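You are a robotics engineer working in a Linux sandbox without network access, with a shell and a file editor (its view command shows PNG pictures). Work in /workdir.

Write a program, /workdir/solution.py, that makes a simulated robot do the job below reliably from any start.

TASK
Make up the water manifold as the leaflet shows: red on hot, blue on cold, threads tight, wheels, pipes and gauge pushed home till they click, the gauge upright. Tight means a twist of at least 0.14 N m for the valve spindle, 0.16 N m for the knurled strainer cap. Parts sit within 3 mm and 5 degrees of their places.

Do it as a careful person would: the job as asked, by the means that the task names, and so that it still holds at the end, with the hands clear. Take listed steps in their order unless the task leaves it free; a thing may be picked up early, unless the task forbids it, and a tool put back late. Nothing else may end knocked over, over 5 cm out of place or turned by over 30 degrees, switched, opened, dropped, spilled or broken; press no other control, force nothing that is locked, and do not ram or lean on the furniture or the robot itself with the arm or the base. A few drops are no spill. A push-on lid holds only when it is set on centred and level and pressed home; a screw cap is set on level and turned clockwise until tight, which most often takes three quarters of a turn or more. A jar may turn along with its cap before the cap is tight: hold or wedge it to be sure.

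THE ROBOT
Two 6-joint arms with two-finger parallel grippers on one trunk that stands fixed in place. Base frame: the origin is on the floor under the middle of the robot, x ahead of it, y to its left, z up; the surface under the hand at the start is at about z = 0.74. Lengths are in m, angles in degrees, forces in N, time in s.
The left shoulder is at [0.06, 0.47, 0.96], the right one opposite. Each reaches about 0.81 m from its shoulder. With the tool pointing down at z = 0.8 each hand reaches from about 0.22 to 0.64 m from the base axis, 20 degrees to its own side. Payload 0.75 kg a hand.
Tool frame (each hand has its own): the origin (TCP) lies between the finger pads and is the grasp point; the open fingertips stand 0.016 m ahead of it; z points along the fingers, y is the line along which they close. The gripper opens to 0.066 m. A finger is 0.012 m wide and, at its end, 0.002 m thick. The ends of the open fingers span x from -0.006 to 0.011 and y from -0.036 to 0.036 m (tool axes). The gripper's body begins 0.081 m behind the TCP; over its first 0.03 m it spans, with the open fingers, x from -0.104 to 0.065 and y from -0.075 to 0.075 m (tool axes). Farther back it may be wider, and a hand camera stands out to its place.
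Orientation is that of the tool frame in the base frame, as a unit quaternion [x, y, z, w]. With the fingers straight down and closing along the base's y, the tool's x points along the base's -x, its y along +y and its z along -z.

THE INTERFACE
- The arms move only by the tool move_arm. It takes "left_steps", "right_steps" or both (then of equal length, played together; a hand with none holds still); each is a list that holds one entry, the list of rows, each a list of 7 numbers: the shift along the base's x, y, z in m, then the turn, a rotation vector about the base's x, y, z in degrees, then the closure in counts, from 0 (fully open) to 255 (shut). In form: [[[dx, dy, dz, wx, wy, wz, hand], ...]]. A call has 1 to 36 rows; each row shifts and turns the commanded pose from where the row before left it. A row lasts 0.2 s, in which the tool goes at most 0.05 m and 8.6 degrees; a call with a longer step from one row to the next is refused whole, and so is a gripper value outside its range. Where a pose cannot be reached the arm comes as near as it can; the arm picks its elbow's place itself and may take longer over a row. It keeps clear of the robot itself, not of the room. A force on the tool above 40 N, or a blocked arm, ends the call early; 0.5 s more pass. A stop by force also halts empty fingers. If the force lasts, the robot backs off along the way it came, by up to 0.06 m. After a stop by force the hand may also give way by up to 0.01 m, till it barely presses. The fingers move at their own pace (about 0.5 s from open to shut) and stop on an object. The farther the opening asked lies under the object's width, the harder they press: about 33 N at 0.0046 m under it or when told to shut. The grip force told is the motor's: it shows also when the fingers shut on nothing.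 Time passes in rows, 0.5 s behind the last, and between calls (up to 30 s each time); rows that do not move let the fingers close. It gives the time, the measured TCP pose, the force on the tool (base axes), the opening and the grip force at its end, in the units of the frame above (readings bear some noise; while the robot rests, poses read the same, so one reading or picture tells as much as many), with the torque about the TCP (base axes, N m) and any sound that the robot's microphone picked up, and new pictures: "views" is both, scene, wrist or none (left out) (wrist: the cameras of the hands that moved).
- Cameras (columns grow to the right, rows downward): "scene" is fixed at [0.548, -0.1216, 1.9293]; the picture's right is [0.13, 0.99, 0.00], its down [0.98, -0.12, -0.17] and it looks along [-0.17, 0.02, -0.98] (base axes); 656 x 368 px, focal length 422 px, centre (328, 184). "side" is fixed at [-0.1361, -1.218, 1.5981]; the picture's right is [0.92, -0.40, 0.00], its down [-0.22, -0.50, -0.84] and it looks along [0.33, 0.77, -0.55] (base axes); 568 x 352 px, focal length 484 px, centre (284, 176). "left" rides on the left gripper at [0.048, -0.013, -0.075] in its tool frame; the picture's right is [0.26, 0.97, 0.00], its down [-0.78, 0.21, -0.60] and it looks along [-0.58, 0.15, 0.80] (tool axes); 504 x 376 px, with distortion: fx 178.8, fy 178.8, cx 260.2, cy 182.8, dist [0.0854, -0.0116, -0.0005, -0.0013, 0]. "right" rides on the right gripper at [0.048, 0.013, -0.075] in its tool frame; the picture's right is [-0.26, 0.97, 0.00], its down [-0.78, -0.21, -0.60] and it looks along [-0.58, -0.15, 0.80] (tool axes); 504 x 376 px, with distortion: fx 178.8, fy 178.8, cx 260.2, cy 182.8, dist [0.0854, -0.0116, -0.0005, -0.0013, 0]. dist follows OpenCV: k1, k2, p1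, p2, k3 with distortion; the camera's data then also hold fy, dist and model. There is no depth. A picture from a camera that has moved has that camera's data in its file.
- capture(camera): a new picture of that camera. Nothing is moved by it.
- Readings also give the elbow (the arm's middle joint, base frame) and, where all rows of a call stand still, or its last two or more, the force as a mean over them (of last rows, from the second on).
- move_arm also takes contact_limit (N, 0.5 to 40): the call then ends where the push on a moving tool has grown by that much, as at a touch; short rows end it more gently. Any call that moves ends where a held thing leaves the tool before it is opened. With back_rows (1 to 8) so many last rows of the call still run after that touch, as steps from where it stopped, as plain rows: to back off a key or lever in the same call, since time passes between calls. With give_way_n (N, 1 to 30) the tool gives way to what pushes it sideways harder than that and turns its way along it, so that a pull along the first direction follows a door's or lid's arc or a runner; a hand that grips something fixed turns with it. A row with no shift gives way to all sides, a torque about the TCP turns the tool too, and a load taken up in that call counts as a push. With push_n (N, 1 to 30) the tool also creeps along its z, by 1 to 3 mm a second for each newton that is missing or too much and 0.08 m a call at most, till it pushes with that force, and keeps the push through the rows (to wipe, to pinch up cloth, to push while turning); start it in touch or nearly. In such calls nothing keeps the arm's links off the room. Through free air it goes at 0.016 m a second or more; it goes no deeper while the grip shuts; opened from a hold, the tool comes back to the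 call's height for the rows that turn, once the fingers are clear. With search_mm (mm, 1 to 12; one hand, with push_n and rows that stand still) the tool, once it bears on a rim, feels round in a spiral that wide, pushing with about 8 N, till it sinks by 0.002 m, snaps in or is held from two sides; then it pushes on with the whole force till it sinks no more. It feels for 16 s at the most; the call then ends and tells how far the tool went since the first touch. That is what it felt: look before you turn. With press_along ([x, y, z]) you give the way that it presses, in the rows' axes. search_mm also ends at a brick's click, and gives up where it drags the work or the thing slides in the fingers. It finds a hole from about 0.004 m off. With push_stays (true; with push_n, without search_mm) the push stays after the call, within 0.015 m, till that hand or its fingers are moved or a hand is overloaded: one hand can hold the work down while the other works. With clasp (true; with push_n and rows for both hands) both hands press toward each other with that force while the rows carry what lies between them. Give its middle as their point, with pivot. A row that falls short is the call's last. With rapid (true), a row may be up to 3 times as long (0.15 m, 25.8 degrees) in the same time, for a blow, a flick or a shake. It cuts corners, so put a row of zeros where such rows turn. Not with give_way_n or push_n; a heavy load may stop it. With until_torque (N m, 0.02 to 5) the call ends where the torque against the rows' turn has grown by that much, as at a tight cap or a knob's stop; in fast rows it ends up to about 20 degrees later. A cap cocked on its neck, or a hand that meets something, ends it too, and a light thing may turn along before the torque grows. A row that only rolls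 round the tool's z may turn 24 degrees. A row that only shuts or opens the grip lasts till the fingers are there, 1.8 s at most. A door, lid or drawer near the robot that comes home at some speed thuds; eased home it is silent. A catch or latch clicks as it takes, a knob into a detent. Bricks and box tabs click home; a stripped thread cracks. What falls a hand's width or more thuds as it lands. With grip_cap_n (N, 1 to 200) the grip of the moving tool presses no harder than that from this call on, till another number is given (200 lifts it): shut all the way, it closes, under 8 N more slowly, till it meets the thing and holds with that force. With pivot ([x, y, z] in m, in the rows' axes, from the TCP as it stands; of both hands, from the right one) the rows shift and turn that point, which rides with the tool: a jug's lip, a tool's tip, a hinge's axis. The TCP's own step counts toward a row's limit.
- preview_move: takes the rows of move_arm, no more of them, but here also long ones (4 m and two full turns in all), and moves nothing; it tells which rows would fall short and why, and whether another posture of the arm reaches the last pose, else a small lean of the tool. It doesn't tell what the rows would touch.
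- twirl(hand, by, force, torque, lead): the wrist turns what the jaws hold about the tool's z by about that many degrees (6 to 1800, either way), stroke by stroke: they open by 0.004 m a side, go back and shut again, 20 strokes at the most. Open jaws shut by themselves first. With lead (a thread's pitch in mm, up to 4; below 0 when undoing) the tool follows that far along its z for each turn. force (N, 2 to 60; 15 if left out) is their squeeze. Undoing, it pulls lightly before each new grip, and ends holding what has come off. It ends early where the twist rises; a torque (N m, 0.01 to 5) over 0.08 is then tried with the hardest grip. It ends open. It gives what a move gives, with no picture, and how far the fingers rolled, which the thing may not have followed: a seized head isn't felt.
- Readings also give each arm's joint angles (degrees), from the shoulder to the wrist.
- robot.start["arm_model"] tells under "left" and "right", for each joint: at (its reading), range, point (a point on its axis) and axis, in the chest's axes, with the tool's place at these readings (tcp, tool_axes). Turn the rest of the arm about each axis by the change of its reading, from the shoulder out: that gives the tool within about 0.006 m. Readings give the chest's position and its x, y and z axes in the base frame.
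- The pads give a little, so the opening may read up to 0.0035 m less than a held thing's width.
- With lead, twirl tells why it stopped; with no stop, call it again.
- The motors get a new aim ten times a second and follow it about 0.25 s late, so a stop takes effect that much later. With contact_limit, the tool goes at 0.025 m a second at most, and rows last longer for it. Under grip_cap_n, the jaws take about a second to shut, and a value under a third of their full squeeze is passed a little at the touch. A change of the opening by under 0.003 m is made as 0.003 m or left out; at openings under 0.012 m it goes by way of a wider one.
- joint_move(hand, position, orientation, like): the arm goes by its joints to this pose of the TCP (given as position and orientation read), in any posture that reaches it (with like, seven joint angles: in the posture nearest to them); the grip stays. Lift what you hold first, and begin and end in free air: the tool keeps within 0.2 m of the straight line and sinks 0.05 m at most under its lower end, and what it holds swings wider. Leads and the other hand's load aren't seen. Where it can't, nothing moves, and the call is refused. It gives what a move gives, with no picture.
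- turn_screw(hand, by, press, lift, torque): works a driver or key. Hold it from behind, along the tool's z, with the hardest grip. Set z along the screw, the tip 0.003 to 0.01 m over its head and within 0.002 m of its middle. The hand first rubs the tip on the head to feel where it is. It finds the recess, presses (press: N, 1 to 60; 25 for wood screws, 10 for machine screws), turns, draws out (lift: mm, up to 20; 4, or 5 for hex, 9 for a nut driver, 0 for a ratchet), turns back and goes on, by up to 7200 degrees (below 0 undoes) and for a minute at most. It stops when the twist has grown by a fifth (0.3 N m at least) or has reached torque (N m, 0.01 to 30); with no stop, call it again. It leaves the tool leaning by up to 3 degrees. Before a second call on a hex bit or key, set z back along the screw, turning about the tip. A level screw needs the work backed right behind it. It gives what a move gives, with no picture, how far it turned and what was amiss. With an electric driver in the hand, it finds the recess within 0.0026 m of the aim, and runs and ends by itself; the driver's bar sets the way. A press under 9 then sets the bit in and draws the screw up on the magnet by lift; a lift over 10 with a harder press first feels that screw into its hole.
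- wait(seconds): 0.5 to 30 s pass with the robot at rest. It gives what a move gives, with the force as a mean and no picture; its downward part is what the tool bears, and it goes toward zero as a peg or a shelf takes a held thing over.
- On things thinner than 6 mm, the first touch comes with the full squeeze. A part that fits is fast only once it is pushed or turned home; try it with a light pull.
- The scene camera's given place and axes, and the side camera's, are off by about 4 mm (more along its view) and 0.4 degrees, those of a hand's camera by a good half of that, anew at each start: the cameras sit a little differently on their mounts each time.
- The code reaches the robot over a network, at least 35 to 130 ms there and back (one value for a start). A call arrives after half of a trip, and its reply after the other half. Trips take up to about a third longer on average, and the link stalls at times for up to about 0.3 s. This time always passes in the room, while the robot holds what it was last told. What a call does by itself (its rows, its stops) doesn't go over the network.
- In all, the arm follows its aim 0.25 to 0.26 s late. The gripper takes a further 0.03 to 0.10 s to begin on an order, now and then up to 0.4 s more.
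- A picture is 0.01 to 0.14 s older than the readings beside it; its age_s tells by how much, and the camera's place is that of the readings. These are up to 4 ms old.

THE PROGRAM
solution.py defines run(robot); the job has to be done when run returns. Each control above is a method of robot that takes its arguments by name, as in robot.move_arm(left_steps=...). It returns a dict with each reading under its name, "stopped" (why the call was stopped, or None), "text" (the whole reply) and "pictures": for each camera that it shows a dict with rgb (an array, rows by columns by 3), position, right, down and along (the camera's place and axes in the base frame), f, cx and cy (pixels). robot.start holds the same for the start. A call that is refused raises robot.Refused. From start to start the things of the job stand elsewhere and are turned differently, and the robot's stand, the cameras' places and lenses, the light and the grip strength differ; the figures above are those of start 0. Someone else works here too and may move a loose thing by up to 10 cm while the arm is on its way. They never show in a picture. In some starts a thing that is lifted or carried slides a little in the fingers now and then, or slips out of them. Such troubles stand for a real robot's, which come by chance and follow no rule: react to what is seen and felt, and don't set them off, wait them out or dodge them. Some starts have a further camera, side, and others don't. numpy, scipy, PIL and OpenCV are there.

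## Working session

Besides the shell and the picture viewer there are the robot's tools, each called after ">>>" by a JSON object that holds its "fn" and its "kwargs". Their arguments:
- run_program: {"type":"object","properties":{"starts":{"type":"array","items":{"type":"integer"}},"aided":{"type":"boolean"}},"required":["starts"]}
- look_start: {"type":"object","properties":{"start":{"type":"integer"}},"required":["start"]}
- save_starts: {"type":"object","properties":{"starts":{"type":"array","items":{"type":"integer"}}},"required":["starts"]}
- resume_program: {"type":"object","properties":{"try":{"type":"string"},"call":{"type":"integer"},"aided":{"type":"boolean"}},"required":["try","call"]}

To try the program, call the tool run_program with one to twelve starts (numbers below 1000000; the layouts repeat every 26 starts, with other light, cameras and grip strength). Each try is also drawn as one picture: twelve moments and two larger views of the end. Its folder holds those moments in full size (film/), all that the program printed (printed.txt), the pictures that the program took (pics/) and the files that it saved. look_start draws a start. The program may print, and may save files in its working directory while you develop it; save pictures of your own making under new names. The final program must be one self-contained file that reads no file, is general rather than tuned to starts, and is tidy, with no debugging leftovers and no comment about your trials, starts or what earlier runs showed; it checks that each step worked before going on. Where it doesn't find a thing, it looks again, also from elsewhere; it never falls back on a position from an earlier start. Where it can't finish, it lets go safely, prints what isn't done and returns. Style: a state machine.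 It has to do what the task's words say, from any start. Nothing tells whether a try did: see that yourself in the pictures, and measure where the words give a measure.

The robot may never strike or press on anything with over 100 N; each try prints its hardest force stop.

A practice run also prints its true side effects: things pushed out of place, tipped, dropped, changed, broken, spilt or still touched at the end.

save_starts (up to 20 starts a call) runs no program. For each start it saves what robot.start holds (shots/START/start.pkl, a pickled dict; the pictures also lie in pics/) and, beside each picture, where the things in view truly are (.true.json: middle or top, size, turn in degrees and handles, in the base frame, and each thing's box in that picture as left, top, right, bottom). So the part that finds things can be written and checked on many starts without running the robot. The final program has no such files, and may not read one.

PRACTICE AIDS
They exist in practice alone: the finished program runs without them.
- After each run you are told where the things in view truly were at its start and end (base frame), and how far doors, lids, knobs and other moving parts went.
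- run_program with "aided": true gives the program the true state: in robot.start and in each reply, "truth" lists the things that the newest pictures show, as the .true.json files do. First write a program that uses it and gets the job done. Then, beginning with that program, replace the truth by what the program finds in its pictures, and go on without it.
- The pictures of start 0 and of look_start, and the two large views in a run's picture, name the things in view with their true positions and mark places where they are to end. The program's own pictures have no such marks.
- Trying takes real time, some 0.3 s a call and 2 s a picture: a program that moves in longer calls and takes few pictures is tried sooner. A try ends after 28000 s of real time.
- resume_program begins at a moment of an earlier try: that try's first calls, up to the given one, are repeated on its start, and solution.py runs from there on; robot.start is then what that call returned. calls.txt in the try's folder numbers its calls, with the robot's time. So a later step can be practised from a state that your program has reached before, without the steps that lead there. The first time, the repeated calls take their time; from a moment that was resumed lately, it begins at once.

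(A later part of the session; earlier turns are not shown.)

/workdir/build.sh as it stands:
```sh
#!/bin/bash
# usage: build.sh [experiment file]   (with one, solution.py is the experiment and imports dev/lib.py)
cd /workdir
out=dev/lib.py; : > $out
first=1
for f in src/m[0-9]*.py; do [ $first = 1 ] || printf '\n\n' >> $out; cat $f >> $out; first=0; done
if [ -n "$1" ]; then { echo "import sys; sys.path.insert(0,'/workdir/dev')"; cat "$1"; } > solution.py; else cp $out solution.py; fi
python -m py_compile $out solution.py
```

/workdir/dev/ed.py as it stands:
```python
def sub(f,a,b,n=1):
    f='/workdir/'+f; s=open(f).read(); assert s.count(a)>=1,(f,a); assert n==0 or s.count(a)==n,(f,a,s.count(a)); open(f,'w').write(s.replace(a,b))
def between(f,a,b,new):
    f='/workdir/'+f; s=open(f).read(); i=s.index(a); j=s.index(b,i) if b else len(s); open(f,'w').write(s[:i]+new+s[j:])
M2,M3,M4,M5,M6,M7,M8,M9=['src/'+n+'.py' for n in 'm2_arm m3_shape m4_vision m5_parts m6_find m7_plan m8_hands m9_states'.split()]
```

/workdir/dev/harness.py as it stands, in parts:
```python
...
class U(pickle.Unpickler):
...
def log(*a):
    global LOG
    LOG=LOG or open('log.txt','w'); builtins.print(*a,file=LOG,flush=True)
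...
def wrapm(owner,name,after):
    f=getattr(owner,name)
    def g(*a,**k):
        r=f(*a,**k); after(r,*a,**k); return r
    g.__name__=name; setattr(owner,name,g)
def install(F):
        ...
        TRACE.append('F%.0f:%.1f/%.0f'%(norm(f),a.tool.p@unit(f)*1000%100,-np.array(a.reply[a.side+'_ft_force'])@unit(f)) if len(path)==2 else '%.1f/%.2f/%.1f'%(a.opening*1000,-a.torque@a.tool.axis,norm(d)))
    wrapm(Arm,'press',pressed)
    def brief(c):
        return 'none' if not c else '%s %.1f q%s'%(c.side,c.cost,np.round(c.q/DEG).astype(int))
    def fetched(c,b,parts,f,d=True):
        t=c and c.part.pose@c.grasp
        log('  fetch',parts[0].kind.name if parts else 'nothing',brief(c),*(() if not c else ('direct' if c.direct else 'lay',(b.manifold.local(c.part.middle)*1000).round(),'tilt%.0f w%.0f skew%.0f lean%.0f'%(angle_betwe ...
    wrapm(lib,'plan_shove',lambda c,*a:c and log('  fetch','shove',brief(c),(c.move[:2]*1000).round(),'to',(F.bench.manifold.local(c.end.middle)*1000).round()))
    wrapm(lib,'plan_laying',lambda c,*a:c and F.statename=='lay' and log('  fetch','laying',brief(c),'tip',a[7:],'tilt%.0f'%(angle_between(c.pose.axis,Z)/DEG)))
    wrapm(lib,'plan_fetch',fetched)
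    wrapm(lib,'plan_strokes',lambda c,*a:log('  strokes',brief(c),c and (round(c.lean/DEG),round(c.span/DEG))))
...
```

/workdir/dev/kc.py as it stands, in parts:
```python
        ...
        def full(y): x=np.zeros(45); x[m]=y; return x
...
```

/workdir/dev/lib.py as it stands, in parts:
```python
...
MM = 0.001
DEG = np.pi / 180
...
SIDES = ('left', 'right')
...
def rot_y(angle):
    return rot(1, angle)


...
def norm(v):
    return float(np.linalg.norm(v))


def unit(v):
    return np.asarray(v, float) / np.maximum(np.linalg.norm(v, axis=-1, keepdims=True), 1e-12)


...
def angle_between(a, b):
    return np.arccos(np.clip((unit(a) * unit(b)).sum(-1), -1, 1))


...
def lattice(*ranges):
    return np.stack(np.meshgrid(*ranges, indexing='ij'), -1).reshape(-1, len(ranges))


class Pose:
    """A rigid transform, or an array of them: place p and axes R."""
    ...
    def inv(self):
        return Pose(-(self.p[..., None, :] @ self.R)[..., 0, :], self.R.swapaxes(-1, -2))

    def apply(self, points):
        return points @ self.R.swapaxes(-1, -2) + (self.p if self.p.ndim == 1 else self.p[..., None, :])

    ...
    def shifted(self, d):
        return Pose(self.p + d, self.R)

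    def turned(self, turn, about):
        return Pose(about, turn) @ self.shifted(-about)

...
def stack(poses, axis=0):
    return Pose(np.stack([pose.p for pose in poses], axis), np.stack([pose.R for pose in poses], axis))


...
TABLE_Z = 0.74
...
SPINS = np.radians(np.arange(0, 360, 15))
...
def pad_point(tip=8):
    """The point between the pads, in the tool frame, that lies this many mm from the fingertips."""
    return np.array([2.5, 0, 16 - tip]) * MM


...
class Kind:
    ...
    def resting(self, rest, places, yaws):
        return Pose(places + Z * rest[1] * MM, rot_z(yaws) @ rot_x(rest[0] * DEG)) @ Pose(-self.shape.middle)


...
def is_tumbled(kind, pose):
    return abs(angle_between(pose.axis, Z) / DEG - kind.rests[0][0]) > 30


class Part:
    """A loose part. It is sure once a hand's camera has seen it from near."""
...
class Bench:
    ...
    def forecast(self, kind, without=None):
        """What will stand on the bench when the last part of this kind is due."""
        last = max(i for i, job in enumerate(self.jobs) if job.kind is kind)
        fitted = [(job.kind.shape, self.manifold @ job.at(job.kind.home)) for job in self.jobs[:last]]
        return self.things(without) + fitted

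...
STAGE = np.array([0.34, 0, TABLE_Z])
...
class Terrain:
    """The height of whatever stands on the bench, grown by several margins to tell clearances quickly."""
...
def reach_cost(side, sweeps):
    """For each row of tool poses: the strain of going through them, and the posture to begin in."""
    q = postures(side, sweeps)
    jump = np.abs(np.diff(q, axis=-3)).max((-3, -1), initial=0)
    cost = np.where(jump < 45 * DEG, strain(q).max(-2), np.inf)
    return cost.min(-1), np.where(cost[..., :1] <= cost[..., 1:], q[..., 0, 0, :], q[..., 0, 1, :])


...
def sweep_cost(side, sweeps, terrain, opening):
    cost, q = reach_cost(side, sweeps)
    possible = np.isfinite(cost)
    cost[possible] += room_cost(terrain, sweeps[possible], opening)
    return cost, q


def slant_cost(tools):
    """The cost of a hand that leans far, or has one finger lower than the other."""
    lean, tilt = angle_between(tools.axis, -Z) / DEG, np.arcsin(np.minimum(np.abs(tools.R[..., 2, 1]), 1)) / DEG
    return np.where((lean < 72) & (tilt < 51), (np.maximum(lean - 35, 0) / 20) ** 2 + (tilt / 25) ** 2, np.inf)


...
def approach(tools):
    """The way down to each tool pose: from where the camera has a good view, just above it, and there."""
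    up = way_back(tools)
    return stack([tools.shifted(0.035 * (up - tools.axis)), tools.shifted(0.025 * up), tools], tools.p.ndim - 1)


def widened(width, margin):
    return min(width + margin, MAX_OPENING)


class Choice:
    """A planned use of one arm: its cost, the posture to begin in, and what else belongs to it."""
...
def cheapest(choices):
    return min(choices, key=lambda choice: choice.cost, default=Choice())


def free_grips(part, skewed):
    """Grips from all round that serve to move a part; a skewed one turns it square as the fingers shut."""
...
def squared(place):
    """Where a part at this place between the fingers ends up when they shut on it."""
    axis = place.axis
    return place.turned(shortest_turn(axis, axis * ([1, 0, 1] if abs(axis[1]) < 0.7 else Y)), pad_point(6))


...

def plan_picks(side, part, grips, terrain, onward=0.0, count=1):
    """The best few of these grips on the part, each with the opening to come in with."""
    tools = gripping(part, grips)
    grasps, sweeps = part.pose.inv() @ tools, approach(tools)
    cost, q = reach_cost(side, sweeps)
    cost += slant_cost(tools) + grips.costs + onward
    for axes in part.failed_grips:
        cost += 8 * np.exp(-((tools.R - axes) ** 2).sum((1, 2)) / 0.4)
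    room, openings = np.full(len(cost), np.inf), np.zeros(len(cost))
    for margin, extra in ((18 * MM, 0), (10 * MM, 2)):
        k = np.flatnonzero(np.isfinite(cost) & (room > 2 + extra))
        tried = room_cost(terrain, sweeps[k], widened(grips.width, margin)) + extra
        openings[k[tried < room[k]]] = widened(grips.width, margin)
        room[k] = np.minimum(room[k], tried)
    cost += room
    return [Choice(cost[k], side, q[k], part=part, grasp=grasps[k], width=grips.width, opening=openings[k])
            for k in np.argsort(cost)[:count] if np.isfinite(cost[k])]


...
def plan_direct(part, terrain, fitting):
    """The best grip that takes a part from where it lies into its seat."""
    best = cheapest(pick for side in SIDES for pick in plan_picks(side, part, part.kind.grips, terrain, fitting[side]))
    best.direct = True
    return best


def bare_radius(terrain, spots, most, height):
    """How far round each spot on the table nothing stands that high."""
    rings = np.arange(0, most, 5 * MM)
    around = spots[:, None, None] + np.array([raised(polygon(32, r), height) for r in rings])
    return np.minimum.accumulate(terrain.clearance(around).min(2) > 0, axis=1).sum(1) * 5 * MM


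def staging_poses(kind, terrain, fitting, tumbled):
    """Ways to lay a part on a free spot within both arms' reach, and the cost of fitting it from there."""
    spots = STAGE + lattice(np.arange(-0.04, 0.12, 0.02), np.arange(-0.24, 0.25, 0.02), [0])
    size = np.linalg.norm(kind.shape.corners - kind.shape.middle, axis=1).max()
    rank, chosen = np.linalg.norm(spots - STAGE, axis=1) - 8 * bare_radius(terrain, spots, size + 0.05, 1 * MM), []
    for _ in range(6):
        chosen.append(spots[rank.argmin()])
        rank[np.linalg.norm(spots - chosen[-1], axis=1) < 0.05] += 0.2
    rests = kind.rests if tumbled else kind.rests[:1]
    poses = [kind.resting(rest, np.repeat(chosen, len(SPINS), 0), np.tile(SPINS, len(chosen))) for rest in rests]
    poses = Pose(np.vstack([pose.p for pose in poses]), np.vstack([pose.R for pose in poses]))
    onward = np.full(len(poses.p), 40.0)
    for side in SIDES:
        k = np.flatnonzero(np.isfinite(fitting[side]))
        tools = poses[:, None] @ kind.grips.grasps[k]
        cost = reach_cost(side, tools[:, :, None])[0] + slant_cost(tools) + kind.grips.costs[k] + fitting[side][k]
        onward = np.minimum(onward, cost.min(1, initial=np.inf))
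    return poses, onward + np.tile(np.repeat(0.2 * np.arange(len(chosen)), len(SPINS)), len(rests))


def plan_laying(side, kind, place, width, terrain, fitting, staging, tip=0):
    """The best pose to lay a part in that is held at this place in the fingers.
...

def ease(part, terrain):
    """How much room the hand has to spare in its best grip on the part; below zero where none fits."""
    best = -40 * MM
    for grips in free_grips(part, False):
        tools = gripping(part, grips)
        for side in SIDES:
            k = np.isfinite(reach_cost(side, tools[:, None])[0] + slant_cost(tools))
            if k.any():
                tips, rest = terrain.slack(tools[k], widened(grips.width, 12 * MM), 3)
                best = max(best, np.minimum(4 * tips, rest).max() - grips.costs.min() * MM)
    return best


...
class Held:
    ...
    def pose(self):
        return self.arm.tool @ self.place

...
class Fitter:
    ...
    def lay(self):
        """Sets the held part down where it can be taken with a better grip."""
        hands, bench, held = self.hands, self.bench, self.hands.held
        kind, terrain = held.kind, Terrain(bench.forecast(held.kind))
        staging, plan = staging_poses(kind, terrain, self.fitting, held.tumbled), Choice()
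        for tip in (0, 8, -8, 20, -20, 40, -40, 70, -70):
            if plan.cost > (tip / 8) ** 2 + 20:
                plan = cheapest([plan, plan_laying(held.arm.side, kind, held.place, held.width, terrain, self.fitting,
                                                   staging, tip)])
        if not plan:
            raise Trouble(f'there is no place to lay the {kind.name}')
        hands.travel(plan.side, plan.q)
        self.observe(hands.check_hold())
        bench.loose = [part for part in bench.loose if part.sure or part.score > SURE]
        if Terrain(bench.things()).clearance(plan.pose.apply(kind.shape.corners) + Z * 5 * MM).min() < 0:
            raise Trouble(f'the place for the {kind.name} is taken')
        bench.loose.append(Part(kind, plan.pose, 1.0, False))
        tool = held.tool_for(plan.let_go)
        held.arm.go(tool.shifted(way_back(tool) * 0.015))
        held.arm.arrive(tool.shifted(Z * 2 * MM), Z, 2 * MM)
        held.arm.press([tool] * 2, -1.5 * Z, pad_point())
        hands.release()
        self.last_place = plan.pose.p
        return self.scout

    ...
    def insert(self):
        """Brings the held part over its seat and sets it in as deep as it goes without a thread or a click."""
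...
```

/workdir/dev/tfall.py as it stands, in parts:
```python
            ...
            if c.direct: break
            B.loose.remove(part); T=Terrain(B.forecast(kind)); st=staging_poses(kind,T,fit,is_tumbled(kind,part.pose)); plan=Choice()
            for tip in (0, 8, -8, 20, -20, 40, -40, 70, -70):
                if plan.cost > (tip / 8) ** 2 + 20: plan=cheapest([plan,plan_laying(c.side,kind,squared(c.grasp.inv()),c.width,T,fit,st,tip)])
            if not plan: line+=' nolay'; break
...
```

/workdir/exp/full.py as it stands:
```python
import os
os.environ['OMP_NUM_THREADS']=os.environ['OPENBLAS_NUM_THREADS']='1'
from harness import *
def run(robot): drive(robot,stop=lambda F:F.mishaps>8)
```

```bash
cd /workdir && cp -r src /tmp/src_v4 && cat > /tmp/p.py <<'E'
import sys; sys.path.insert(0,'/workdir/dev')
from ed import *
between(M7,'def staging_poses','def ease(','''def levelled(place):
    """The same place, with the round part spun so that it can be laid on its side with both fingers level."""
    up = unit(np.cross(place.axis, np.cross(-Z - 0.01 * X, place.axis)))
    return Pose(place.p, np.c_[np.cross(up, place.axis), up, place.axis])


class Staging:
    """Ways to lay a part on a free spot within both arms' reach, and the cost of fitting it from there."""

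    def __init__(self, kind, terrain, fitting, tumbled):
        self.kind, self.terrain, self.fitting, self.tumbled = kind, terrain, fitting, tumbled
        self.rests = kind.rests if tumbled else kind.rests[:1]
        spots = self.free_spots(6)
        rest, spot, spin = lattice(range(len(self.rests)), range(len(spots)), range(len(SPINS))).T
        self.poses = stack([kind.resting(self.rests[i], spots[j], SPINS[k]) for i, j, k in zip(rest, spot, spin)])
        onward = np.full(len(spot), 40.0)
        for side in SIDES:
            k = np.flatnonzero(np.isfinite(fitting[side]))
            tools = self.poses[:, None] @ kind.grips.grasps[k]
            cost = reach_cost(side, tools[:, :, None])[0] + slant_cost(tools) + kind.grips.costs[k] + fitting[side][k]
            onward = np.minimum(onward, cost.min(1, initial=np.inf))
        self.onward = onward + 0.2 * spot

    def free_spots(self, count):
        spots, chosen = STAGE + lattice(np.arange(-0.04, 0.12, 0.02), np.arange(-0.24, 0.25, 0.02), [0]), []
        size = np.linalg.norm(self.kind.shape.corners - self.kind.shape.middle, axis=1).max()
        rank = np.linalg.norm(spots - STAGE, axis=1) - 8 * bare_radius(self.terrain, spots, size + 0.05, 1 * MM)
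        for _ in range(count):
            chosen.append(spots[rank.argmin()])
            rank[np.linalg.norm(spots - chosen[-1], axis=1) < 0.05] += 0.2
        return chosen

    def promise(self, grips):
        """For each grip on a tumbled part: about what it costs to go on from it, by how far the hand must lean."""
        slant = angle_between(grips.grasps.axis, Z)[:, None] + np.radians([tilt for tilt, _ in self.rests])
        return (slant_cost(Pose(R=rot_y(slant))) + self.onward.reshape(len(self.rests), -1).min(1)).min(1)

    def tools(self, place, tip=0):
        """For each way to lay the part that is held at this place in the fingers, the tool's pose."""
        spun = levelled(place) if self.tumbled else place
        tools = self.poses @ spun.turned(rot_y(tip * DEG), pad_point()).inv()
        lowest = (tools @ place).apply(self.kind.shape.corners)[..., 2].min(1)
        return tools.shifted(Z * (TABLE_Z + (1.5 + abs(tip) / 15) * MM - lowest)[:, None])

    def estimate(self, side, place):
        tools = self.tools(place)
        return (reach_cost(side, tools[:, None])[0] + slant_cost(tools) + self.onward).min()

    def plan(self, side, place, width, tip=0):
        """The best way to lay it. With tip, it is let go that many degrees off its rest, to fall the rest."""
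        tools, choices = self.tools(place, tip), []
        cost, q = sweep_cost(side, approach(tools), self.terrain, widened(width, 12 * MM))
        cost += slant_cost(tools) + (tip / 8) ** 2
        for k in np.argsort(cost + self.onward)[:5]:
            if np.isfinite(cost[k]):
                fetch = plan_direct(Part(self.kind, self.poses[k], 1, True), self.terrain, self.fitting)
                choices.append(Choice(cost[k] + min(40, fetch.cost), side, q[k], pose=self.poses[k],
                                      let_go=(tools[k] @ place).shifted(-Z * 1.5 * MM)))
        return cheapest(choices)


def plan_relay(part, terrain, later, fitting, skewed):
    """The best grip that takes a part from where it lies to a pose from which it can be fitted later."""
    staging, picks = Staging(part.kind, later, fitting, is_tumbled(part.kind, part.pose)), []
    for grips in free_grips(part, skewed):
        promise = staging.promise(grips) if staging.tumbled else 0.0
        picks += [pick for side in SIDES for pick in plan_picks(side, part, grips, terrain, hint=promise, count=40)]
    picks = sorted(picks, key=lambda pick: pick.cost + staging.estimate(pick.side, squared(pick.grasp.inv())))
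    for k, pick in enumerate(picks[:12]):
        pick.cost, pick.direct = pick.cost + staging.plan(pick.side, squared(pick.grasp.inv()), pick.width).cost + 3, False
        if k >= 2 and cheapest(picks[:k + 1]):
            return cheapest(picks[:k + 1])
    return cheapest(picks[:12])


''')
sub(M7,'''def plan_picks(side, part, grips, terrain, onward=0.0, count=1):
    """The best few of these grips on the part, each with the opening to come in with."""''','''def plan_picks(side, part, grips, terrain, onward=0.0, count=1):
    """The best few of these grips on the part, each with the opening to come in with."""''')
sub(M7,'''        promise = staging.promise(grips) if staging.tumbled else 0.0
        picks += [pick for side in SIDES for pick in plan_picks(side, part, grips, terrain, hint=promise, count=40)]
    picks = sorted(picks, key=lambda pick: pick.cost + staging.estimate(pick.side, squared(pick.grasp.inv())))
    for k, pick in enumerate(picks[:12]):
        pick.cost, pick.direct = pick.cost + staging.plan(pick.side, squared(pick.grasp.inv()), pick.width).cost + 3, False
        if k >= 2 and cheapest(picks[:k + 1]):
            return cheapest(picks[:k + 1])
    return cheapest(picks[:12])
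''','''        promise = staging.promise(grips) if staging.tumbled else 0.0
        picks += [pick for side in SIDES for pick in plan_picks(side, part, grips, terrain, promise, 40)]
    picks.sort(key=lambda pick: pick.own + staging.estimate(pick.side, squared(pick.grasp.inv())))
    best = Choice()
    for k, pick in enumerate(picks[:12]):
        if k < 3 or not best:
            pick.cost = pick.own + staging.plan(pick.side, squared(pick.grasp.inv()), pick.width).cost + 3
            best = cheapest([best, pick])
    best.direct = False
    return best
''')
sub(M7,'''    cost += slant_cost(tools) + grips.costs + onward
''','''    cost += slant_cost(tools) + grips.costs
''')
sub(M7,'''        k = np.flatnonzero(np.isfinite(cost) & (room > 2 + extra))''','''        k = np.flatnonzero(np.isfinite(cost + onward) & (room > 2 + extra))''')
sub(M7,'''    cost += room
    return [Choice(cost[k], side, q[k], part=part, grasp=grasps[k], width=grips.width, opening=openings[k])
            for k in np.argsort(cost)[:count] if np.isfinite(cost[k])]''','''    own, total = cost + room, cost + room + onward
    return [Choice(total[k], side, q[k], own=own[k], part=part, grasp=grasps[k], width=grips.width, opening=openings[k])
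            for k in np.argsort(total)[:count] if np.isfinite(total[k])]''')
sub(M9,'''        kind, terrain = held.kind, Terrain(bench.forecast(held.kind))
        staging, plan = staging_poses(kind, terrain, self.fitting, held.tumbled), Choice()
''','''        kind, plan = held.kind, Choice()
        staging = Staging(kind, Terrain(bench.forecast(kind)), self.fitting, held.tumbled)
''')
sub(M9,'''cheapest([plan, plan_laying(held.arm.side, kind, held.place, held.width, terrain, self.fitting,
                                                   staging, tip)])''','''cheapest([plan, staging.plan(held.arm.side, held.place, held.width, tip)])''')
sub('dev/harness.py',"wrapm(lib,'plan_laying',lambda c,*a:c and F.statename=='lay' and log('  fetch','laying',brief(c),'tip',a[7:],","wrapm(Staging,'plan',lambda c,*a:c and F.statename=='lay' and log('  fetch','laying',brief(c),'tip',a[4:],")
sub('dev/tfall.py',"st=staging_poses(kind,T,fit,is_tumbled(kind,part.pose))","st=Staging(kind,T,fit,is_tumbled(kind,part.pose))")
sub('dev/tfall.py',"plan_laying(c.side,kind,squared(c.grasp.inv()),c.width,T,fit,st,tip)","st.plan(c.side,squared(c.grasp.inv()),c.width,tip)")
E
python /tmp/p.py && ./build.sh exp/full.py && cd dev && OMP_NUM_THREADS=1 timeout 550 python tfall.py
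```

```text
red wheel 180: right 8.1 lay(2.8 tilt 90/90) left 2.0 direct 1s
red wheel 180: right 8.1 lay(2.7 tilt 90/90) left 2.0 direct 1s
red wheel 90: right 6.2 direct 0s
red wheel 90: right 7.7 direct 0s
gauge 180: right 14.5 lay(9.8 tilt 90/90) right 8.8 lay(5.6 tilt 53/53) right 3.6 lay(0.5 tilt 0/0) right 0.3 direct 7s
gauge 180: right 14.3 lay(8.8 tilt 90/90) right 4.7 lay(1.5 tilt 0/0) right 0.3 direct 5s
gauge 53.5: left 3.6 lay(0.5 tilt 0/0) right 0.3 direct 3s
gauge 53.5: right 3.6 lay(0.5 tilt 0/0) right 0.3 direct 3s
gauge 90: left 4.3 lay(1.0 tilt 0/0) right 0.3 direct 4s
gauge 90: right 7.2 lay(0.7 tilt 0/0) right 0.3 direct 3s
strainer 90: right 6.6 lay(3.0 tilt 90/90) right 2.7 direct 1s
strainer 90: right 2.0 direct 0s
cap 90: right 4.5 direct 0s
cap 90: right 2.8 direct 0s
spindle 0: left 1.6 direct 0s
spindle 0: left 1.6 direct 0s
red pipe 90: right 1.5 direct 0s
red pipe 90: right 1.5 direct 0s
red wheel 180: right 7.6 lay(2.2 tilt 90/90) left 2.0 direct 1s
red wheel 180: right 7.6 lay(2.2 tilt 90/90) left 2.0 direct 1s
red wheel 90: right 5.5 lay(2.2 tilt 90/90) left 2.0 direct 1s
red wheel 90: left 2.3 direct 0s
gauge 180: left 18.5 lay(14.1 tilt 90/90) right 5.6 lay(2.4 tilt 0/0) right 1.3 direct 4s
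gauge 180: left 18.6 lay(14.2 tilt 90/90) right 5.6 lay(2.4 tilt 0/0) right 1.3 direct 4s
gauge 53.5: right 5.9 lay(2.6 tilt 0/0) right 1.3 direct 3s
gauge 53.5: right 4.6 lay(1.4 tilt 0/0) right 1.3 direct 3s
gauge 90: left 6.8 lay(2.6 tilt 0/0) right 1.4 direct 3s
gauge 90: right 5.8 lay(2.6 tilt 0/0) right 1.3 direct 3s
strainer 90: left 7.7 lay(4.1 tilt 90/90) right 3.7 direct 1s
strainer 90: left 7.7 lay(4.1 tilt 90/90) right 3.7 direct 1s
cap 90: right 6.6 direct 0s
cap 90: left 7.0 lay(3.9 tilt 90/90) right 3.8 direct 1s
spindle 0: right 1.8 direct 0s
spindle 0: right 1.7 direct 0s
red pipe 90: left 1.0 direct 0s
red pipe 90: left 5.3 direct 0s
```

>>> {"fn": "run_program", "kwargs": {"starts": [36,41], "aided": true}}

```text
start 36: the program ran to its end; ended at 2209 s after 1575 calls; force stops 0; side effects: none; picture: runs/031_start36/film.png
truly, at the start (base frame, m): mesh strainer middle [0.427, -0.478, 0.787], turned -112.0 degrees; valve spindle middle [0.601, -0.153, 0.755], turned 179.0 degrees; red handwheel middle [0.665, 0.078, 0.751], turned -146.0 degrees; red pipe tail middle [0.387, 0.187, 0.754], turned -90.0 degrees; valve spindle middle [0.389, -0.319, 0.752], turned 141.0 degrees; red handwheel middle [0.531, 0.202, 0.751], turned 134.0 degrees; red pipe tail middle [0.387, 0.281, 0.754], turned -90.0 degrees; valve spindle middle [0.623, -0.36, 0.752], turned -168.0 degrees; blue handwheel middle [0.504, 0.299, 0.751], turned 19.0 degrees; blue pipe tail middle [0.387, 0.137, 0.754], turned -90.0 degrees; valve spindle middle [0.47, -0.267, 0.752], turned -135.0 degrees; blue handwheel middle [0.453, 0.432, 0.751], turned 97.0 degrees; blue pipe tail middle [0.387, 0.235, 0.754], turned -90.0 degrees; knurled strainer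 cap middle [0.481, -0.48, 0.773], turned -87.0 degrees; pressure gauge middle [0.476, -0.066, 0.763], turned -6.0 degrees
truly, at the end (base frame, m): mesh strainer middle [0.565, -0.29, 0.817], turned -39.0 degrees; valve spindle middle [0.565, -0.155, 0.828], turned 122.0 degrees; red handwheel middle [0.565, -0.01, 0.849], turned 61.0 degrees; red pipe tail middle [0.484, -0.01, 0.785], turned -90.0 degrees; valve spindle middle [0.565, 0.055, 0.828], turned 23.0 degrees; red handwheel middle [0.565, 0.055, 0.849], turned 71.0 degrees; red pipe tail middle [0.484, 0.055, 0.785], turned -90.0 degrees; valve spindle middle [0.565, -0.09, 0.828], turned 96.0 degrees; blue handwheel middle [0.565, -0.09, 0.849], turned 121.0 degrees; blue pipe tail middle [0.484, -0.09, 0.785], turned -90.0 degrees; valve spindle middle [0.565, -0.01, 0.828], turned 95.0 degrees; blue handwheel middle [0.565, -0.155, 0.849], turned 45.0 degrees; blue pipe tail middle [0.484, -0.155, 0.785], turned -90.0 degrees; knurled strainer cap middle [0.565, -0.29, 0.843], turned 19.0 degrees; pressure gauge middle [0.565, -0.222, 0.827], turned -90.0 degrees; folded orange t-shirt middle [0.495, 0.688, 0.769], turned -89.0 degrees
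pick: the right hand does not get to its goal
screw: the right arm fell short

start 41: the program ran to its end; ended at 1779 s after 1321 calls; force stops 1, the hardest at 40 N; side effects: none; picture: runs/031_start41/film.png
truly, at the start (base frame, m): mesh strainer middle [0.342, -0.458, 0.787], turned -98.0 degrees; valve spindle middle [0.282, -0.548, 0.752], turned -113.0 degrees; red handwheel middle [0.616, 0.031, 0.751], turned -115.0 degrees; red pipe tail middle [0.337, 0.237, 0.754], turned -90.0 degrees; valve spindle middle [0.591, -0.358, 0.752], turned -78.0 degrees; red handwheel middle [0.61, 0.245, 0.751], turned -7.0 degrees; red pipe tail middle [0.337, 0.331, 0.754], turned -90.0 degrees; valve spindle middle [0.393, -0.118, 0.752], turned 77.0 degrees; blue handwheel middle [0.461, 0.215, 0.751], turned 168.0 degrees; blue pipe tail middle [0.337, 0.187, 0.754], turned -90.0 degrees; valve spindle middle [0.291, -0.162, 0.752], turned 139.0 degrees; blue handwheel middle [0.302, 0.419, 0.751], turned 171.0 degrees; blue pipe tail middle [0.337, 0.285, 0.754], turned -90.0 degrees; knurled strainer cap middle [0.425, -0.451, 0.773], turned -98.0 degrees; pressure gauge middle [0.29, -0.268, 0.763], turned 111.0 degrees; leaflet middle [0.761, 0.002, 0.873], turned -88.0 degrees
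truly, at the end (base frame, m): mesh strainer middle [0.515, -0.241, 0.817], turned 94.0 degrees; valve spindle middle [0.515, 0.105, 0.828], turned -7.0 degrees; red handwheel middle [0.515, 0.105, 0.849], turned -122.0 degrees; red pipe tail middle [0.434, 0.04, 0.785], turned -90.0 degrees; valve spindle middle [0.515, 0.04, 0.828], turned 108.0 degrees; red handwheel middle [0.515, 0.04, 0.849], turned -74.0 degrees; red pipe tail middle [0.434, 0.105, 0.785], turned -90.0 degrees; valve spindle middle [0.515, -0.105, 0.828], turned 87.0 degrees; blue handwheel middle [0.515, -0.04, 0.849], turned -135.0 degrees; blue pipe tail middle [0.434, -0.105, 0.785], turned -90.0 degrees; valve spindle middle [0.515, -0.04, 0.828], turned 119.0 degrees; blue handwheel middle [0.515, -0.105, 0.849], turned 96.0 degrees; blue pipe tail middle [0.434, -0.04, 0.785], turned -90.0 degrees; knurled strainer cap middle [0.515, -0.24, 0.843], turned 33.0 degrees; pressure gauge middle [0.515, -0.172, 0.827], turned -90.0 degrees; folded orange t-shirt middle [0.445, 0.738, 0.769], turned -89.0 degrees
insert: the left arm stopped in row 2 (left hand): the force on the tool passed its limit at 40 N (the readings are from after the stop); the commanded pose is now the measured one
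```

```bash
cd /workdir && python dev/lg.py 031_start36
```

```text
 [0 set_up] [3 calibrate]
 [32 survey].............
 [70 choose] red wheel left 14.2 lay [100. 22. 11.] tilt0 w36 skew18 lean42 [70 close_in] [75 pick] h.61 [81 lay] laying left 1.3 tip (0,) tilt0 refused refused h.70..
 [97 choose] spindle none shove right 8.0 [ -0. -53.] to [ 50. -241. 15.] red pipe left 13.8 lay [-180. 132. 14.] tilt90 w20 skew-0 lean0 [97 close_in] [101 pick] h.72 [107 lay] laying left 9.6 tip (0,) tilt90 h.76..
 [119 choose] spindle none shove right 8.0 [ -0. -53.] to [ 50. -241. 15.] red pipe right 10.8 direct [-187. -9. 11.] tilt91 w20 skew0 lean36 [119 close_in] [124 pick] h.73 [138 shove] shove right 8.1 [ -0. -53.] to [ 50. -241. 15.] refused h.85 refused refused [153 shove] shove right 3.9 [ 14. -51.] to [ 55. -271. 15.] refused refused h.82 refused refused [168 shove] shove right 1.3 [ 37. -37.] to [ 86. -286. 12.] refused refused h.83 refused [182 shove] shove right 1.0 [ 14. -51.] to [ 83. -329. 13.] refused h.79 refused [195 shove] shove right 1.1 [ 8. -29.] to [ 73. -335. 12.] h.75 [207 shove] [207 lay] laying right 0.7 tip (0,) tilt90 h.84..
 [220 choose] spindle right 5.0 direct [ -96. -321. 12.] tilt90 w25 skew-0 lean30 [220 close_in] [224 pick] h.76 [230 insert] refused h.75 h.76 h.75[-0.7 -1. 3.4] sink6.6(F11/22) h.73[3.8 0.3 -5.8] [247 let_go] [250 screw] right 4.6 (45, 60)----------------- T(26.4/0.05/3.3) T(26.7/0.11/1.6) [360 inspect] seated 0.68 [ -0. -0.1 -12. ] OK
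 [364 choose] spindle right 9.0 lay [-215. -281. 13.] tilt90 w25 skew-0 lean0 [364 close_in] [368 pick] h.74 [374 lay] laying right 5.5 tip (0,) tilt90 h.74...
 [390 choose] spindle left 5.4 direct [-189. -121. 12.] tilt90 w25 skew0 lean35 [390 close_in] [395 pick] h.77 [401 insert] refused h.73 h.74 h.72[-0.5 1. 4. ] sink7.0(F2/2) h.64[-0.4 0.9 -6.9] [413 let_go] [416 screw] left 3.3 (30, 60)------------------ T(23.6/0.23/0.8) T(23.9/0.26/0.7) [538 inspect] seated 0.67 [ 0.1 0.2 -12.2] OK
 [543 choose] spindle right 8.2 lay [ 57. -413. 12.] tilt90 w25 skew0 lean10 [543 close_in] [548 pick] h.71 [556 lay] laying right 3.6 tip (0,) tilt90 h.67..
 [571 choose] spindle right 3.3 direct [-228. -280. 13.] tilt90 w25 skew-0 lean40 [571 close_in] [575 pick] h.80 [581 insert] h.70 h.70 h.74[0.8 -0.3 4.7] sink7.1(F2/11) h.62[-1. -0.3 -6.8] [594 let_go] [597 screw] right 3.1 (30, 60)----------------- T(26.7/0.12/1.1) T(25.1/0.30/1.7) [720 inspect] seated 0.68 [ -0. -0.1 -12.1] OK
 [725 choose] spindle right 13.2 lay [ 79. -332. 13.] tilt90 w25 skew0 lean10 [725 close_in] [731 pick] >>pick: the right hand does not get to its goal
 [746 recover]
 [749 survey]...
 [758 choose] spindle right 19.5 lay [ 79. -331. 12.] tilt91 w25 skew-0 lean18 shove right 1.1 [-14. -51.] to [ 67. -374. 12.] red pipe right 5.2 direct [-206. -185. 9.] tilt90 w20 skew0 lean25 [758 close_in] [764 pick] h.66 [772 shove] shove right 1.4 [-14. -51.] to [ 67. -374. 12.] refused h.77 [785 shove] [785 lay] laying right 1.5 tip (0,) tilt90 h.75..
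 [799 choose] spindle right 13.1 lay [ 61. -368. 13.] tilt90 w7 skew0 lean10 [799 close_in] [805 pick] h.00 [817 lay] laying right 4.3 tip (0,) tilt90 h.00..
 [832 choose] spindle right 4.1 direct [-249. -179. 13.] tilt90 w25 skew0 lean40 [832 close_in] [836 pick] h.78 [844 insert] h.79 h.79 h.79[-0.3 0.6 3.3] sink6.6(F11/20) h.64[-0.5 -0.4 -7.1] [860 let_go] [863 screw] right 2.6 (20, 60)------------------ T(25.1/0.32/0.4) T(25.1/0.31/1.0) [978 inspect] seated 0.75 [ 0.1 -0.1 -11.9] OK
 [983 choose] red wheel right 1.8 direct [-224. -59. 11.] tilt0 w36 skew0 lean40 [983 close_in] [989 pick] h.86 [995 insert] h.84 h.86 h.90[0.1 -0.4 2.5] sink10.2(F5/5) h.82[-1. -0.8 -10.6] [1008 push] snap sink12.0(F11/17) [1011 let_go] [1014 inspect] seated 0.84 [ -0.2 -0.2 -12.2] OK
 [1017 choose] red wheel left 0.8 direct [-34. 146. 11.] tilt0 w36 skew-0 lean35 [1017 close_in] [1022 pick] h.87 [1030 insert] h.85 h.80 h.79[-0.1 1.2 3.9] sink11.1(F2/8) h.79[0.6 0.5 -10.8] [1042 push] snap sink12.3(F8/17) [1044 let_go] [1047 inspect] seated 0.83 [ -0.2 0. -12.5] OK
 [1050 choose] blue wheel left 4.5 lay [-60. 243. 12.] tilt0 w36 skew-0 lean0 [1050 close_in] [1055 pick] h.79 [1061 lay] laying left 1.2 tip (0,) tilt0 h.78..
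 [1073 choose] blue wheel right 0.9 direct [-227. -59. 12.] tilt0 w36 skew0 lean30 [1073 close_in] [1078 pick] h.88 [1084 insert] h.88 h.82 h.83[1. 0.1 7.1] sink10.2(F2/4) h.75[-0.5 -0.5 -10.6] [1096 push] snap sink12.2(F5/18) [1097 let_go] [1100 inspect] seated 0.86 [ -0.4 -0.2 -12.1] OK
 [1103 choose] blue wheel left 4.4 lay [-112. 377. 11.] tilt0 w36 skew0 lean0 [1103 close_in] [1108 pick] h.84 [1114 lay] laying left 1.0 tip (0,) tilt0 h.86..
 [1126 choose] blue wheel right 0.8 direct [-226. -58. 12.] tilt0 w36 skew0 lean20 [1126 close_in] [1131 pick] h.83 [1137 insert] h.88 h.86 h.85[-0.7 -0.2 5.4] sink11.6(F5/1) h.80[-0.3 -0.5 -11.3] [1150 push] snap sink12.0(F14/17) [1154 let_go] [1157 inspect] seated 0.87 [ -0.4 -0.1 -12.2] OK
 [1160 choose] strainer right 0.4 direct [-139. -534. 48.] tilt0 w22 skew0 lean15 [1160 close_in] [1164 pick] h.75 [1170 insert] h.77 h.81 h.83[-0.7 -0.4 3.1] sink32.2(F8/4) h.88[-1.2 -1.1 -32.8] [1188 let_go] [1191 inspect] seated 0.82 [ 0. -0.1 -39. ] OK
 [1194 choose] cap right 0.5 direct [ -86. -536. 33.] tilt0 w38 skew0 lean15 [1194 close_in] [1198 pick] h.90 [1204 insert] h.87 h.90 h.89[0. -0.9 2.7] sink10.1(F11/21) h.88[0.1 0.4 -10.5] [1220 let_go] [1223 screw] right 0.1 (0, 180)----- T(39.1/0.59/3.9) T(38.7/0.51/2.8) !1285 move_arm  right hand out of reach, approached as far as the arm can: row 1 (row 1: the arm can't take that pose from this posture; short by 0 >>screw: the right arm fell short
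 [1285 recover] [1288 inspect] seated 0.84 [ 0.4 0. -14.6] [1291 screw] right 0.2 (0, 180) T(38.7/0.45/2.7) T(39.1/0.33/1.0) [1306 inspect] seated 0.84 [ 0.3 0. -14.2] OK
 [1311 choose] dial -5.0/-6 gauge right 3.9 direct [ -89. -121. 23.] tilt0 w49 skew0 lean15 [1314 close_in] [1317 pick] h.69 [1323 insert] h.72 h.70 h.67[0.1 0.2 5.6] sink9.9(F11/14) h.69[-0.2 1.5 -9.9] [1341 push] snap sink11.0(F8/14) [1343 let_go] [1346 inspect] seated 0.88 [ 0.1 0.1 -13.5] dial -89.0/-90 OK
 [1349 choose] red pipe right 1.6 direct [-188. -201. 9.] tilt90 w20 skew0 lean25 [1349 close_in] [1354 pick] h.74 [1364 insert] h.64 h.69 h.77[-2.8 0.1 6. ] sink17.7(F2/13) h.77[3. 0.4 -17.5] [1378 push] snap sink23.4(F14/21) [1383 let_go] [1386 inspect] seated 0.78 [ 0.1 -0.2 -15.2] OK
 [1390 choose] red pipe left 1.5 direct [-177. 226. 12.] tilt90 w20 skew0 lean5 [1390 close_in] [1395 pick] h.78 [1401 insert] h.73 h.69 h.68[-1.2 0.9 5.2] sink15.1(F2/11) h.62[0.4 0.4 -14.7] [1415 push] snap sink17.7(F14/6) [1419 let_go] [1422 inspect] seated 0.73 [ 0.2 -0.3 -16.8] OK
 [1425 choose] blue pipe left 2.8 direct [-180. 82. 13.] tilt90 w20 skew0 lean35 [1425 close_in] [1429 pick] h.79 [1437 insert] h.75 h.73 h.77[-2.1 1.7 5.3] sink-4.5(F11/14) h.81[-1.8 -0.9 -7.5] sink8.3(F20/29) h.78[2.5 -1. -9.7] h.69[4. -1. 4.3] sink17.2(F5/10) h.77[3.5 0.7 -17.7] [1466 push] sink26.4(F8/14) [1470 let_go] [1473 inspect] seated 0.69 [ 0.4 -0.3 -11.5] [1476 regrip] [1486 push] snap sink14.5(F11/18) [1490 let_go] [1493 inspect] seated 0.79 [ 0.2 -0.1 -15.2] OK
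 [1497 choose] blue pipe left 4.7 lay [-177. 183. 13.] tilt90 w20 skew-0 lean10 [1497 close_in] [1502 pick] h.77 [1508 lay] laying left 0.9 tip (0,) tilt90 h.74..
 [1521 choose] blue pipe right 1.0 direct [-228. -58. 11.] tilt90 w20 skew0 lean0 [1521 close_in] [1526 pick] h.75 [1532 insert] h.73 h.64 h.66[-0.7 -0.3 4.9] sink15.4(F2/13) h.66[0.8 -0.1 -15.7] [1547 push] snap sink18.5(F8/14) [1550 let_go] [1553 inspect] seated 0.80 [ 0.5 -0. -15.3] OK
 [1557 choose] [1557 finish] >>undone [] calls 1558 real 2576 cpu 263
```

```bash
cd /workdir && python dev/lg.py 031_start41
```

```text
 [0 set_up] [3 calibrate]
 [33 survey]...........................
 [110 choose] red wheel none shove left 3.2 [-14. 51.] to [ 89. -31. 11.] shove right 6.9 [-26. 46.] to [ 78. -35. 11.] red pipe left 7.9 lay [-178. 225. 14.] tilt90 w20 skew-0 lean10 [110 close_in] [115 pick] h.79 [121 lay] laying left 3.8 tip (0,) tilt90 h.82..
 [134 choose] red wheel none shove left 3.2 [-14. 51.] to [ 89. -31. 11.] shove right 6.9 [-26. 46.] to [ 78. -35. 11.] red pipe left 4.0 direct [-220. -101. 10.] tilt90 w20 skew0 lean35 [134 close_in] [138 pick] h.54 [148 shove] shove left 3.0 [-14. 51.] to [ 89. -31. 11.] refused h.79 [164 shove] shove left 1.2 [-14. 51.] to [78. 10. 11.] h.79 [174 shove] [174 lay] laying left 0.9 tip (0,) tilt90 h.63..
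 [188 choose] spindle right 4.9 direct [-223. -265. 13.] tilt90 w25 skew0 lean30 [188 close_in] [193 pick] h.67 [199 insert] h.68 h.64 h.65[0.6 -0.9 1.9] sink7.0(F5/14) h.67[3.6 -0.5 -6.4] [212 let_go] [215 screw] right 2.8 (25, 60)------------------ T(25.9/0.22/2.5) T(23.8/0.23/2.2) [322 inspect] seated 0.68 [ 0.1 -0.1 -11.6] OK
 [327 choose] spindle right 7.3 direct [ 75. -463. 12.] tilt90 w25 skew0 lean25 [327 close_in] [333 pick] h.77 [343 insert] refused h.73 h.71 h.69[-1.8 0.6 5.7] sink5.0(F11/19) h.66[-0.2 0.5 -4.9] [360 let_go] [363 screw] left 2.9 (25, 60)------------------ T(26.6/0.15/1.4) T(26.6/0.15/2.1) [467 inspect] seated 0.72 [ 0. -0.1 -12. ] OK
 [471 choose] spindle right 8.1 lay [-121. -223. 12.] tilt90 w25 skew-0 lean0 [471 close_in] [476 pick] h.74 [482 lay] laying right 4.6 tip (0,) tilt90 h.79..
 [494 choose] spindle right 4.3 direct [-138. -123. 13.] tilt90 w25 skew0 lean40 [494 close_in] [498 pick] h.78 [508 insert] h.70 h.72 h.69[0.8 -1.7 4.9] sink7.2(F2/7) h.67[-0.6 0.1 -7.1] [522 let_go] [525 screw] right 1.9 (15, 120)--------- T(25.6/0.37/4.5) T(25.6/0.32/1.9) [608 inspect] seated 0.70 [ 0.1 -0.1 -12.3] OK
 [613 choose] spindle right 8.3 lay [-234. -652. 13.] tilt90 w25 skew-0 lean10 [613 close_in] [619 pick] h.68 [627 lay] laying right 4.1 tip (0,) tilt90 h.74..
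 [641 choose] spindle left 3.6 direct [-159. -182. 12.] tilt90 w25 skew0 lean40 [641 close_in] [646 pick] h.74 [652 insert] refused h.69 h.73 h.72[-0.6 -0.1 3.3] sink7.0(F2/4) h.71[0.4 1.5 -6.6] [665 let_go] [668 screw] left 2.2 (20, 120)--------- T(23.4/0.27/3.6) T(25.6/0.36/5.9) [760 inspect] seated 0.67 [ -0.1 0.3 -11.6] OK
 [765 choose] blue wheel left 1.4 direct [-54. 110. 12.] tilt0 w36 skew0 lean40 [765 close_in] [771 pick] h.77 [785 insert] h.82 h.77 h.72[-0.7 -0.6 2.6] sink11.3(F8/14) h.83[0. 0.5 -11.4] [799 push] snap sink12.5(F11/20) [802 let_go] [805 inspect] seated 0.85 [ 0.2 0.4 -12.5] OK
 [808 choose] red wheel left 0.7 direct [ 97. 139. 12.] tilt0 w36 skew0 lean30 [808 close_in] [813 pick] h.90 [821 insert] h.88 h.86 h.87[-0.6 0.6 3.2] sink10.2(F2/9) h.83[-0.5 0.7 -10.5] [833 push] snap sink11.2(F14/22) [837 let_go] [840 inspect] seated 0.90 [ 0.1 -0. -12.8] OK
 [844 choose] blue wheel left 4.4 lay [-226. 365. 12.] tilt0 w36 skew0 lean10 [844 close_in] [848 pick] h.88 [854 lay] laying left 1.3 tip (0,) tilt0 h.75..
 [866 choose] blue wheel right 0.7 direct [-138. -122. 11.] tilt0 w36 skew0 lean15 [866 close_in] [871 pick] h.86 [877 insert] h.84 h.83 h.81[-0.2 0.2 4.6] sink11.7(F2/5) h.80[0. -0.5 -11.5] [889 push] snap sink12.9(F20/23) [895 let_go] [898 inspect] seated 0.88 [ -0.1 0. -12.3] OK
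 [901 choose] red wheel left 8.1 direct [75. 8. 11.] tilt0 w36 skew0 lean45 [901 close_in] [906 pick] h.89 [918 insert] h.82 h.79 h.76[0.3 0.6 1.6] sink10.2(F5/12) h.74[0.2 0.9 -10.1] [932 push] snap sink11.4(F8/18) [934 let_go] [937 inspect] seated 0.83 [ -0.1 0.1 -12.5] OK
 [941 choose] strainer right 0.4 direct [-174. -559. 47.] tilt1 w22 skew0 lean14 [941 close_in] [946 pick] h.84 [956 insert] h.80 h.83 h.82[-0.3 -0.4 2.5] sink33.6(F2/4) h.85[0.1 -0.4 -34.7] [972 let_go] [975 inspect] seated 0.76 [ 0.2 -0.6 -39.6] OK
 [979 choose] cap right 0.4 direct [ -90. -556. 33.] tilt0 w38 skew0 lean15 [979 close_in] [983 pick] h.80 [989 insert] h.81 h.78 h.80[0.7 1. 4.5] sink10.5(F2/0) h.80[-2.4 -0.7 -10.1] [1000 let_go] [1003 screw] right 0.1 (0, 180)------ T(38.9/0.58/2.8) T(39.2/0.33/3.7) [1070 inspect] seated 0.80 [ 0.4 -0. -14.1] OK
 [1075 choose] dial 110.0/111 gauge right 0.9 direct [-226. -373. 24.] tilt1 w49 skew0 lean20 [1077 close_in] [1080 pick] h.66 [1090 insert] h.67 h.62 h.61[-0.8 -1.8 2.3] sink10.1(F2/4) h.66[-0.2 -0.1 -9.8] [1102 push] snap sink13.6(F14/25) [1107 let_go] [1110 inspect] seated 0.85 [ 0.5 0.2 -13.6] dial -90.6/-90 OK
 [1113 choose] blue pipe left 2.0 direct [-177. 179. 14.] tilt90 w20 skew0 lean5 [1113 close_in] [1118 pick] h.74 [1124 insert] h.83 h.83 h.82[-1.6 0.1 4.9] sink15.2(F2/12) h.75[-1.3 1. -15. ] [1138 push] snap sink20.7(F14/30) [1143 let_go] [1146 inspect] seated 0.72 [ 0.3 -0. -17.5] OK
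 [1149 choose] red pipe left 1.6 direct [-179. 132. 13.] tilt90 w20 skew0 lean10 [1149 close_in] [1153 pick] h.71 [1159 insert] h.75 h.77 h.78[-0.2 -0.4 4.5] sink17.9(F2/10) h.76[-0.2 0.7 -17.4] [1174 push] snap sink21.6(F8/20) [1177 let_go] [1180 inspect] seated 0.74 [ 0.2 0.3 -15. ] OK
 [1185 choose] blue pipe left 6.6 direct [-179. 83. 13.] tilt90 w20 skew0 lean5 [1185 close_in] [1189 pick] h.70 [1195 insert] h.83 h.85 h.82[-4.8 -0.1 4.6] sink3.4(F11/13) h.82[0.8 -0.5 -3.6] !1215 move_arm stopped in row 2 (left hand): the force on the tool passed its limit at 40 N (the readings are from after the stop); the commanded p >>insert: the left arm stopped in row 2 (left hand): the force on the tool passed its limit at 40 N (the readings are from after 
 [1215 recover] [1216 insert] h.80 h.79 h.80[-0.5 0.4 4.6] sink20.1(F5/16) h.73[1.3 0.6 -19.8] [1229 push] snap sink20.9(F11/16) [1232 let_go] [1235 inspect] seated 0.77 [ 0.3 0. -17.7] OK
 [1238 choose] red pipe left 7.8 lay [-219. -97. 8.] tilt90 w15 skew-0 lean0 [1238 close_in] [1243 pick] h.71 [1251 lay] laying left 1.4 tip (0,) tilt90 h.82..
 [1265 choose] red pipe left 1.3 direct [-222. -98. 11.] tilt90 w20 skew0 lean5 [1265 close_in] [1269 pick] h.58 [1275 insert] h.78 h.79 h.74[0.7 -0.2 4.3] sink3.5(F11/12) h.68[1.4 -1.6 -3.4] sink3.5(F20/25) h.69[1.6 -1.4 -3.3] h.71[0.7 -3.9 5. ] sink19.2(F2/10) h.70[-0.5 0.9 -19. ] [1307 push] snap sink20.7(F14/26) [1311 let_go] [1314 inspect] seated 0.76 [ 0.3 0.1 -15.8] OK
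 [1317 choose] [1317 finish] >>undone [] calls 1318 real 2037 cpu 127
```

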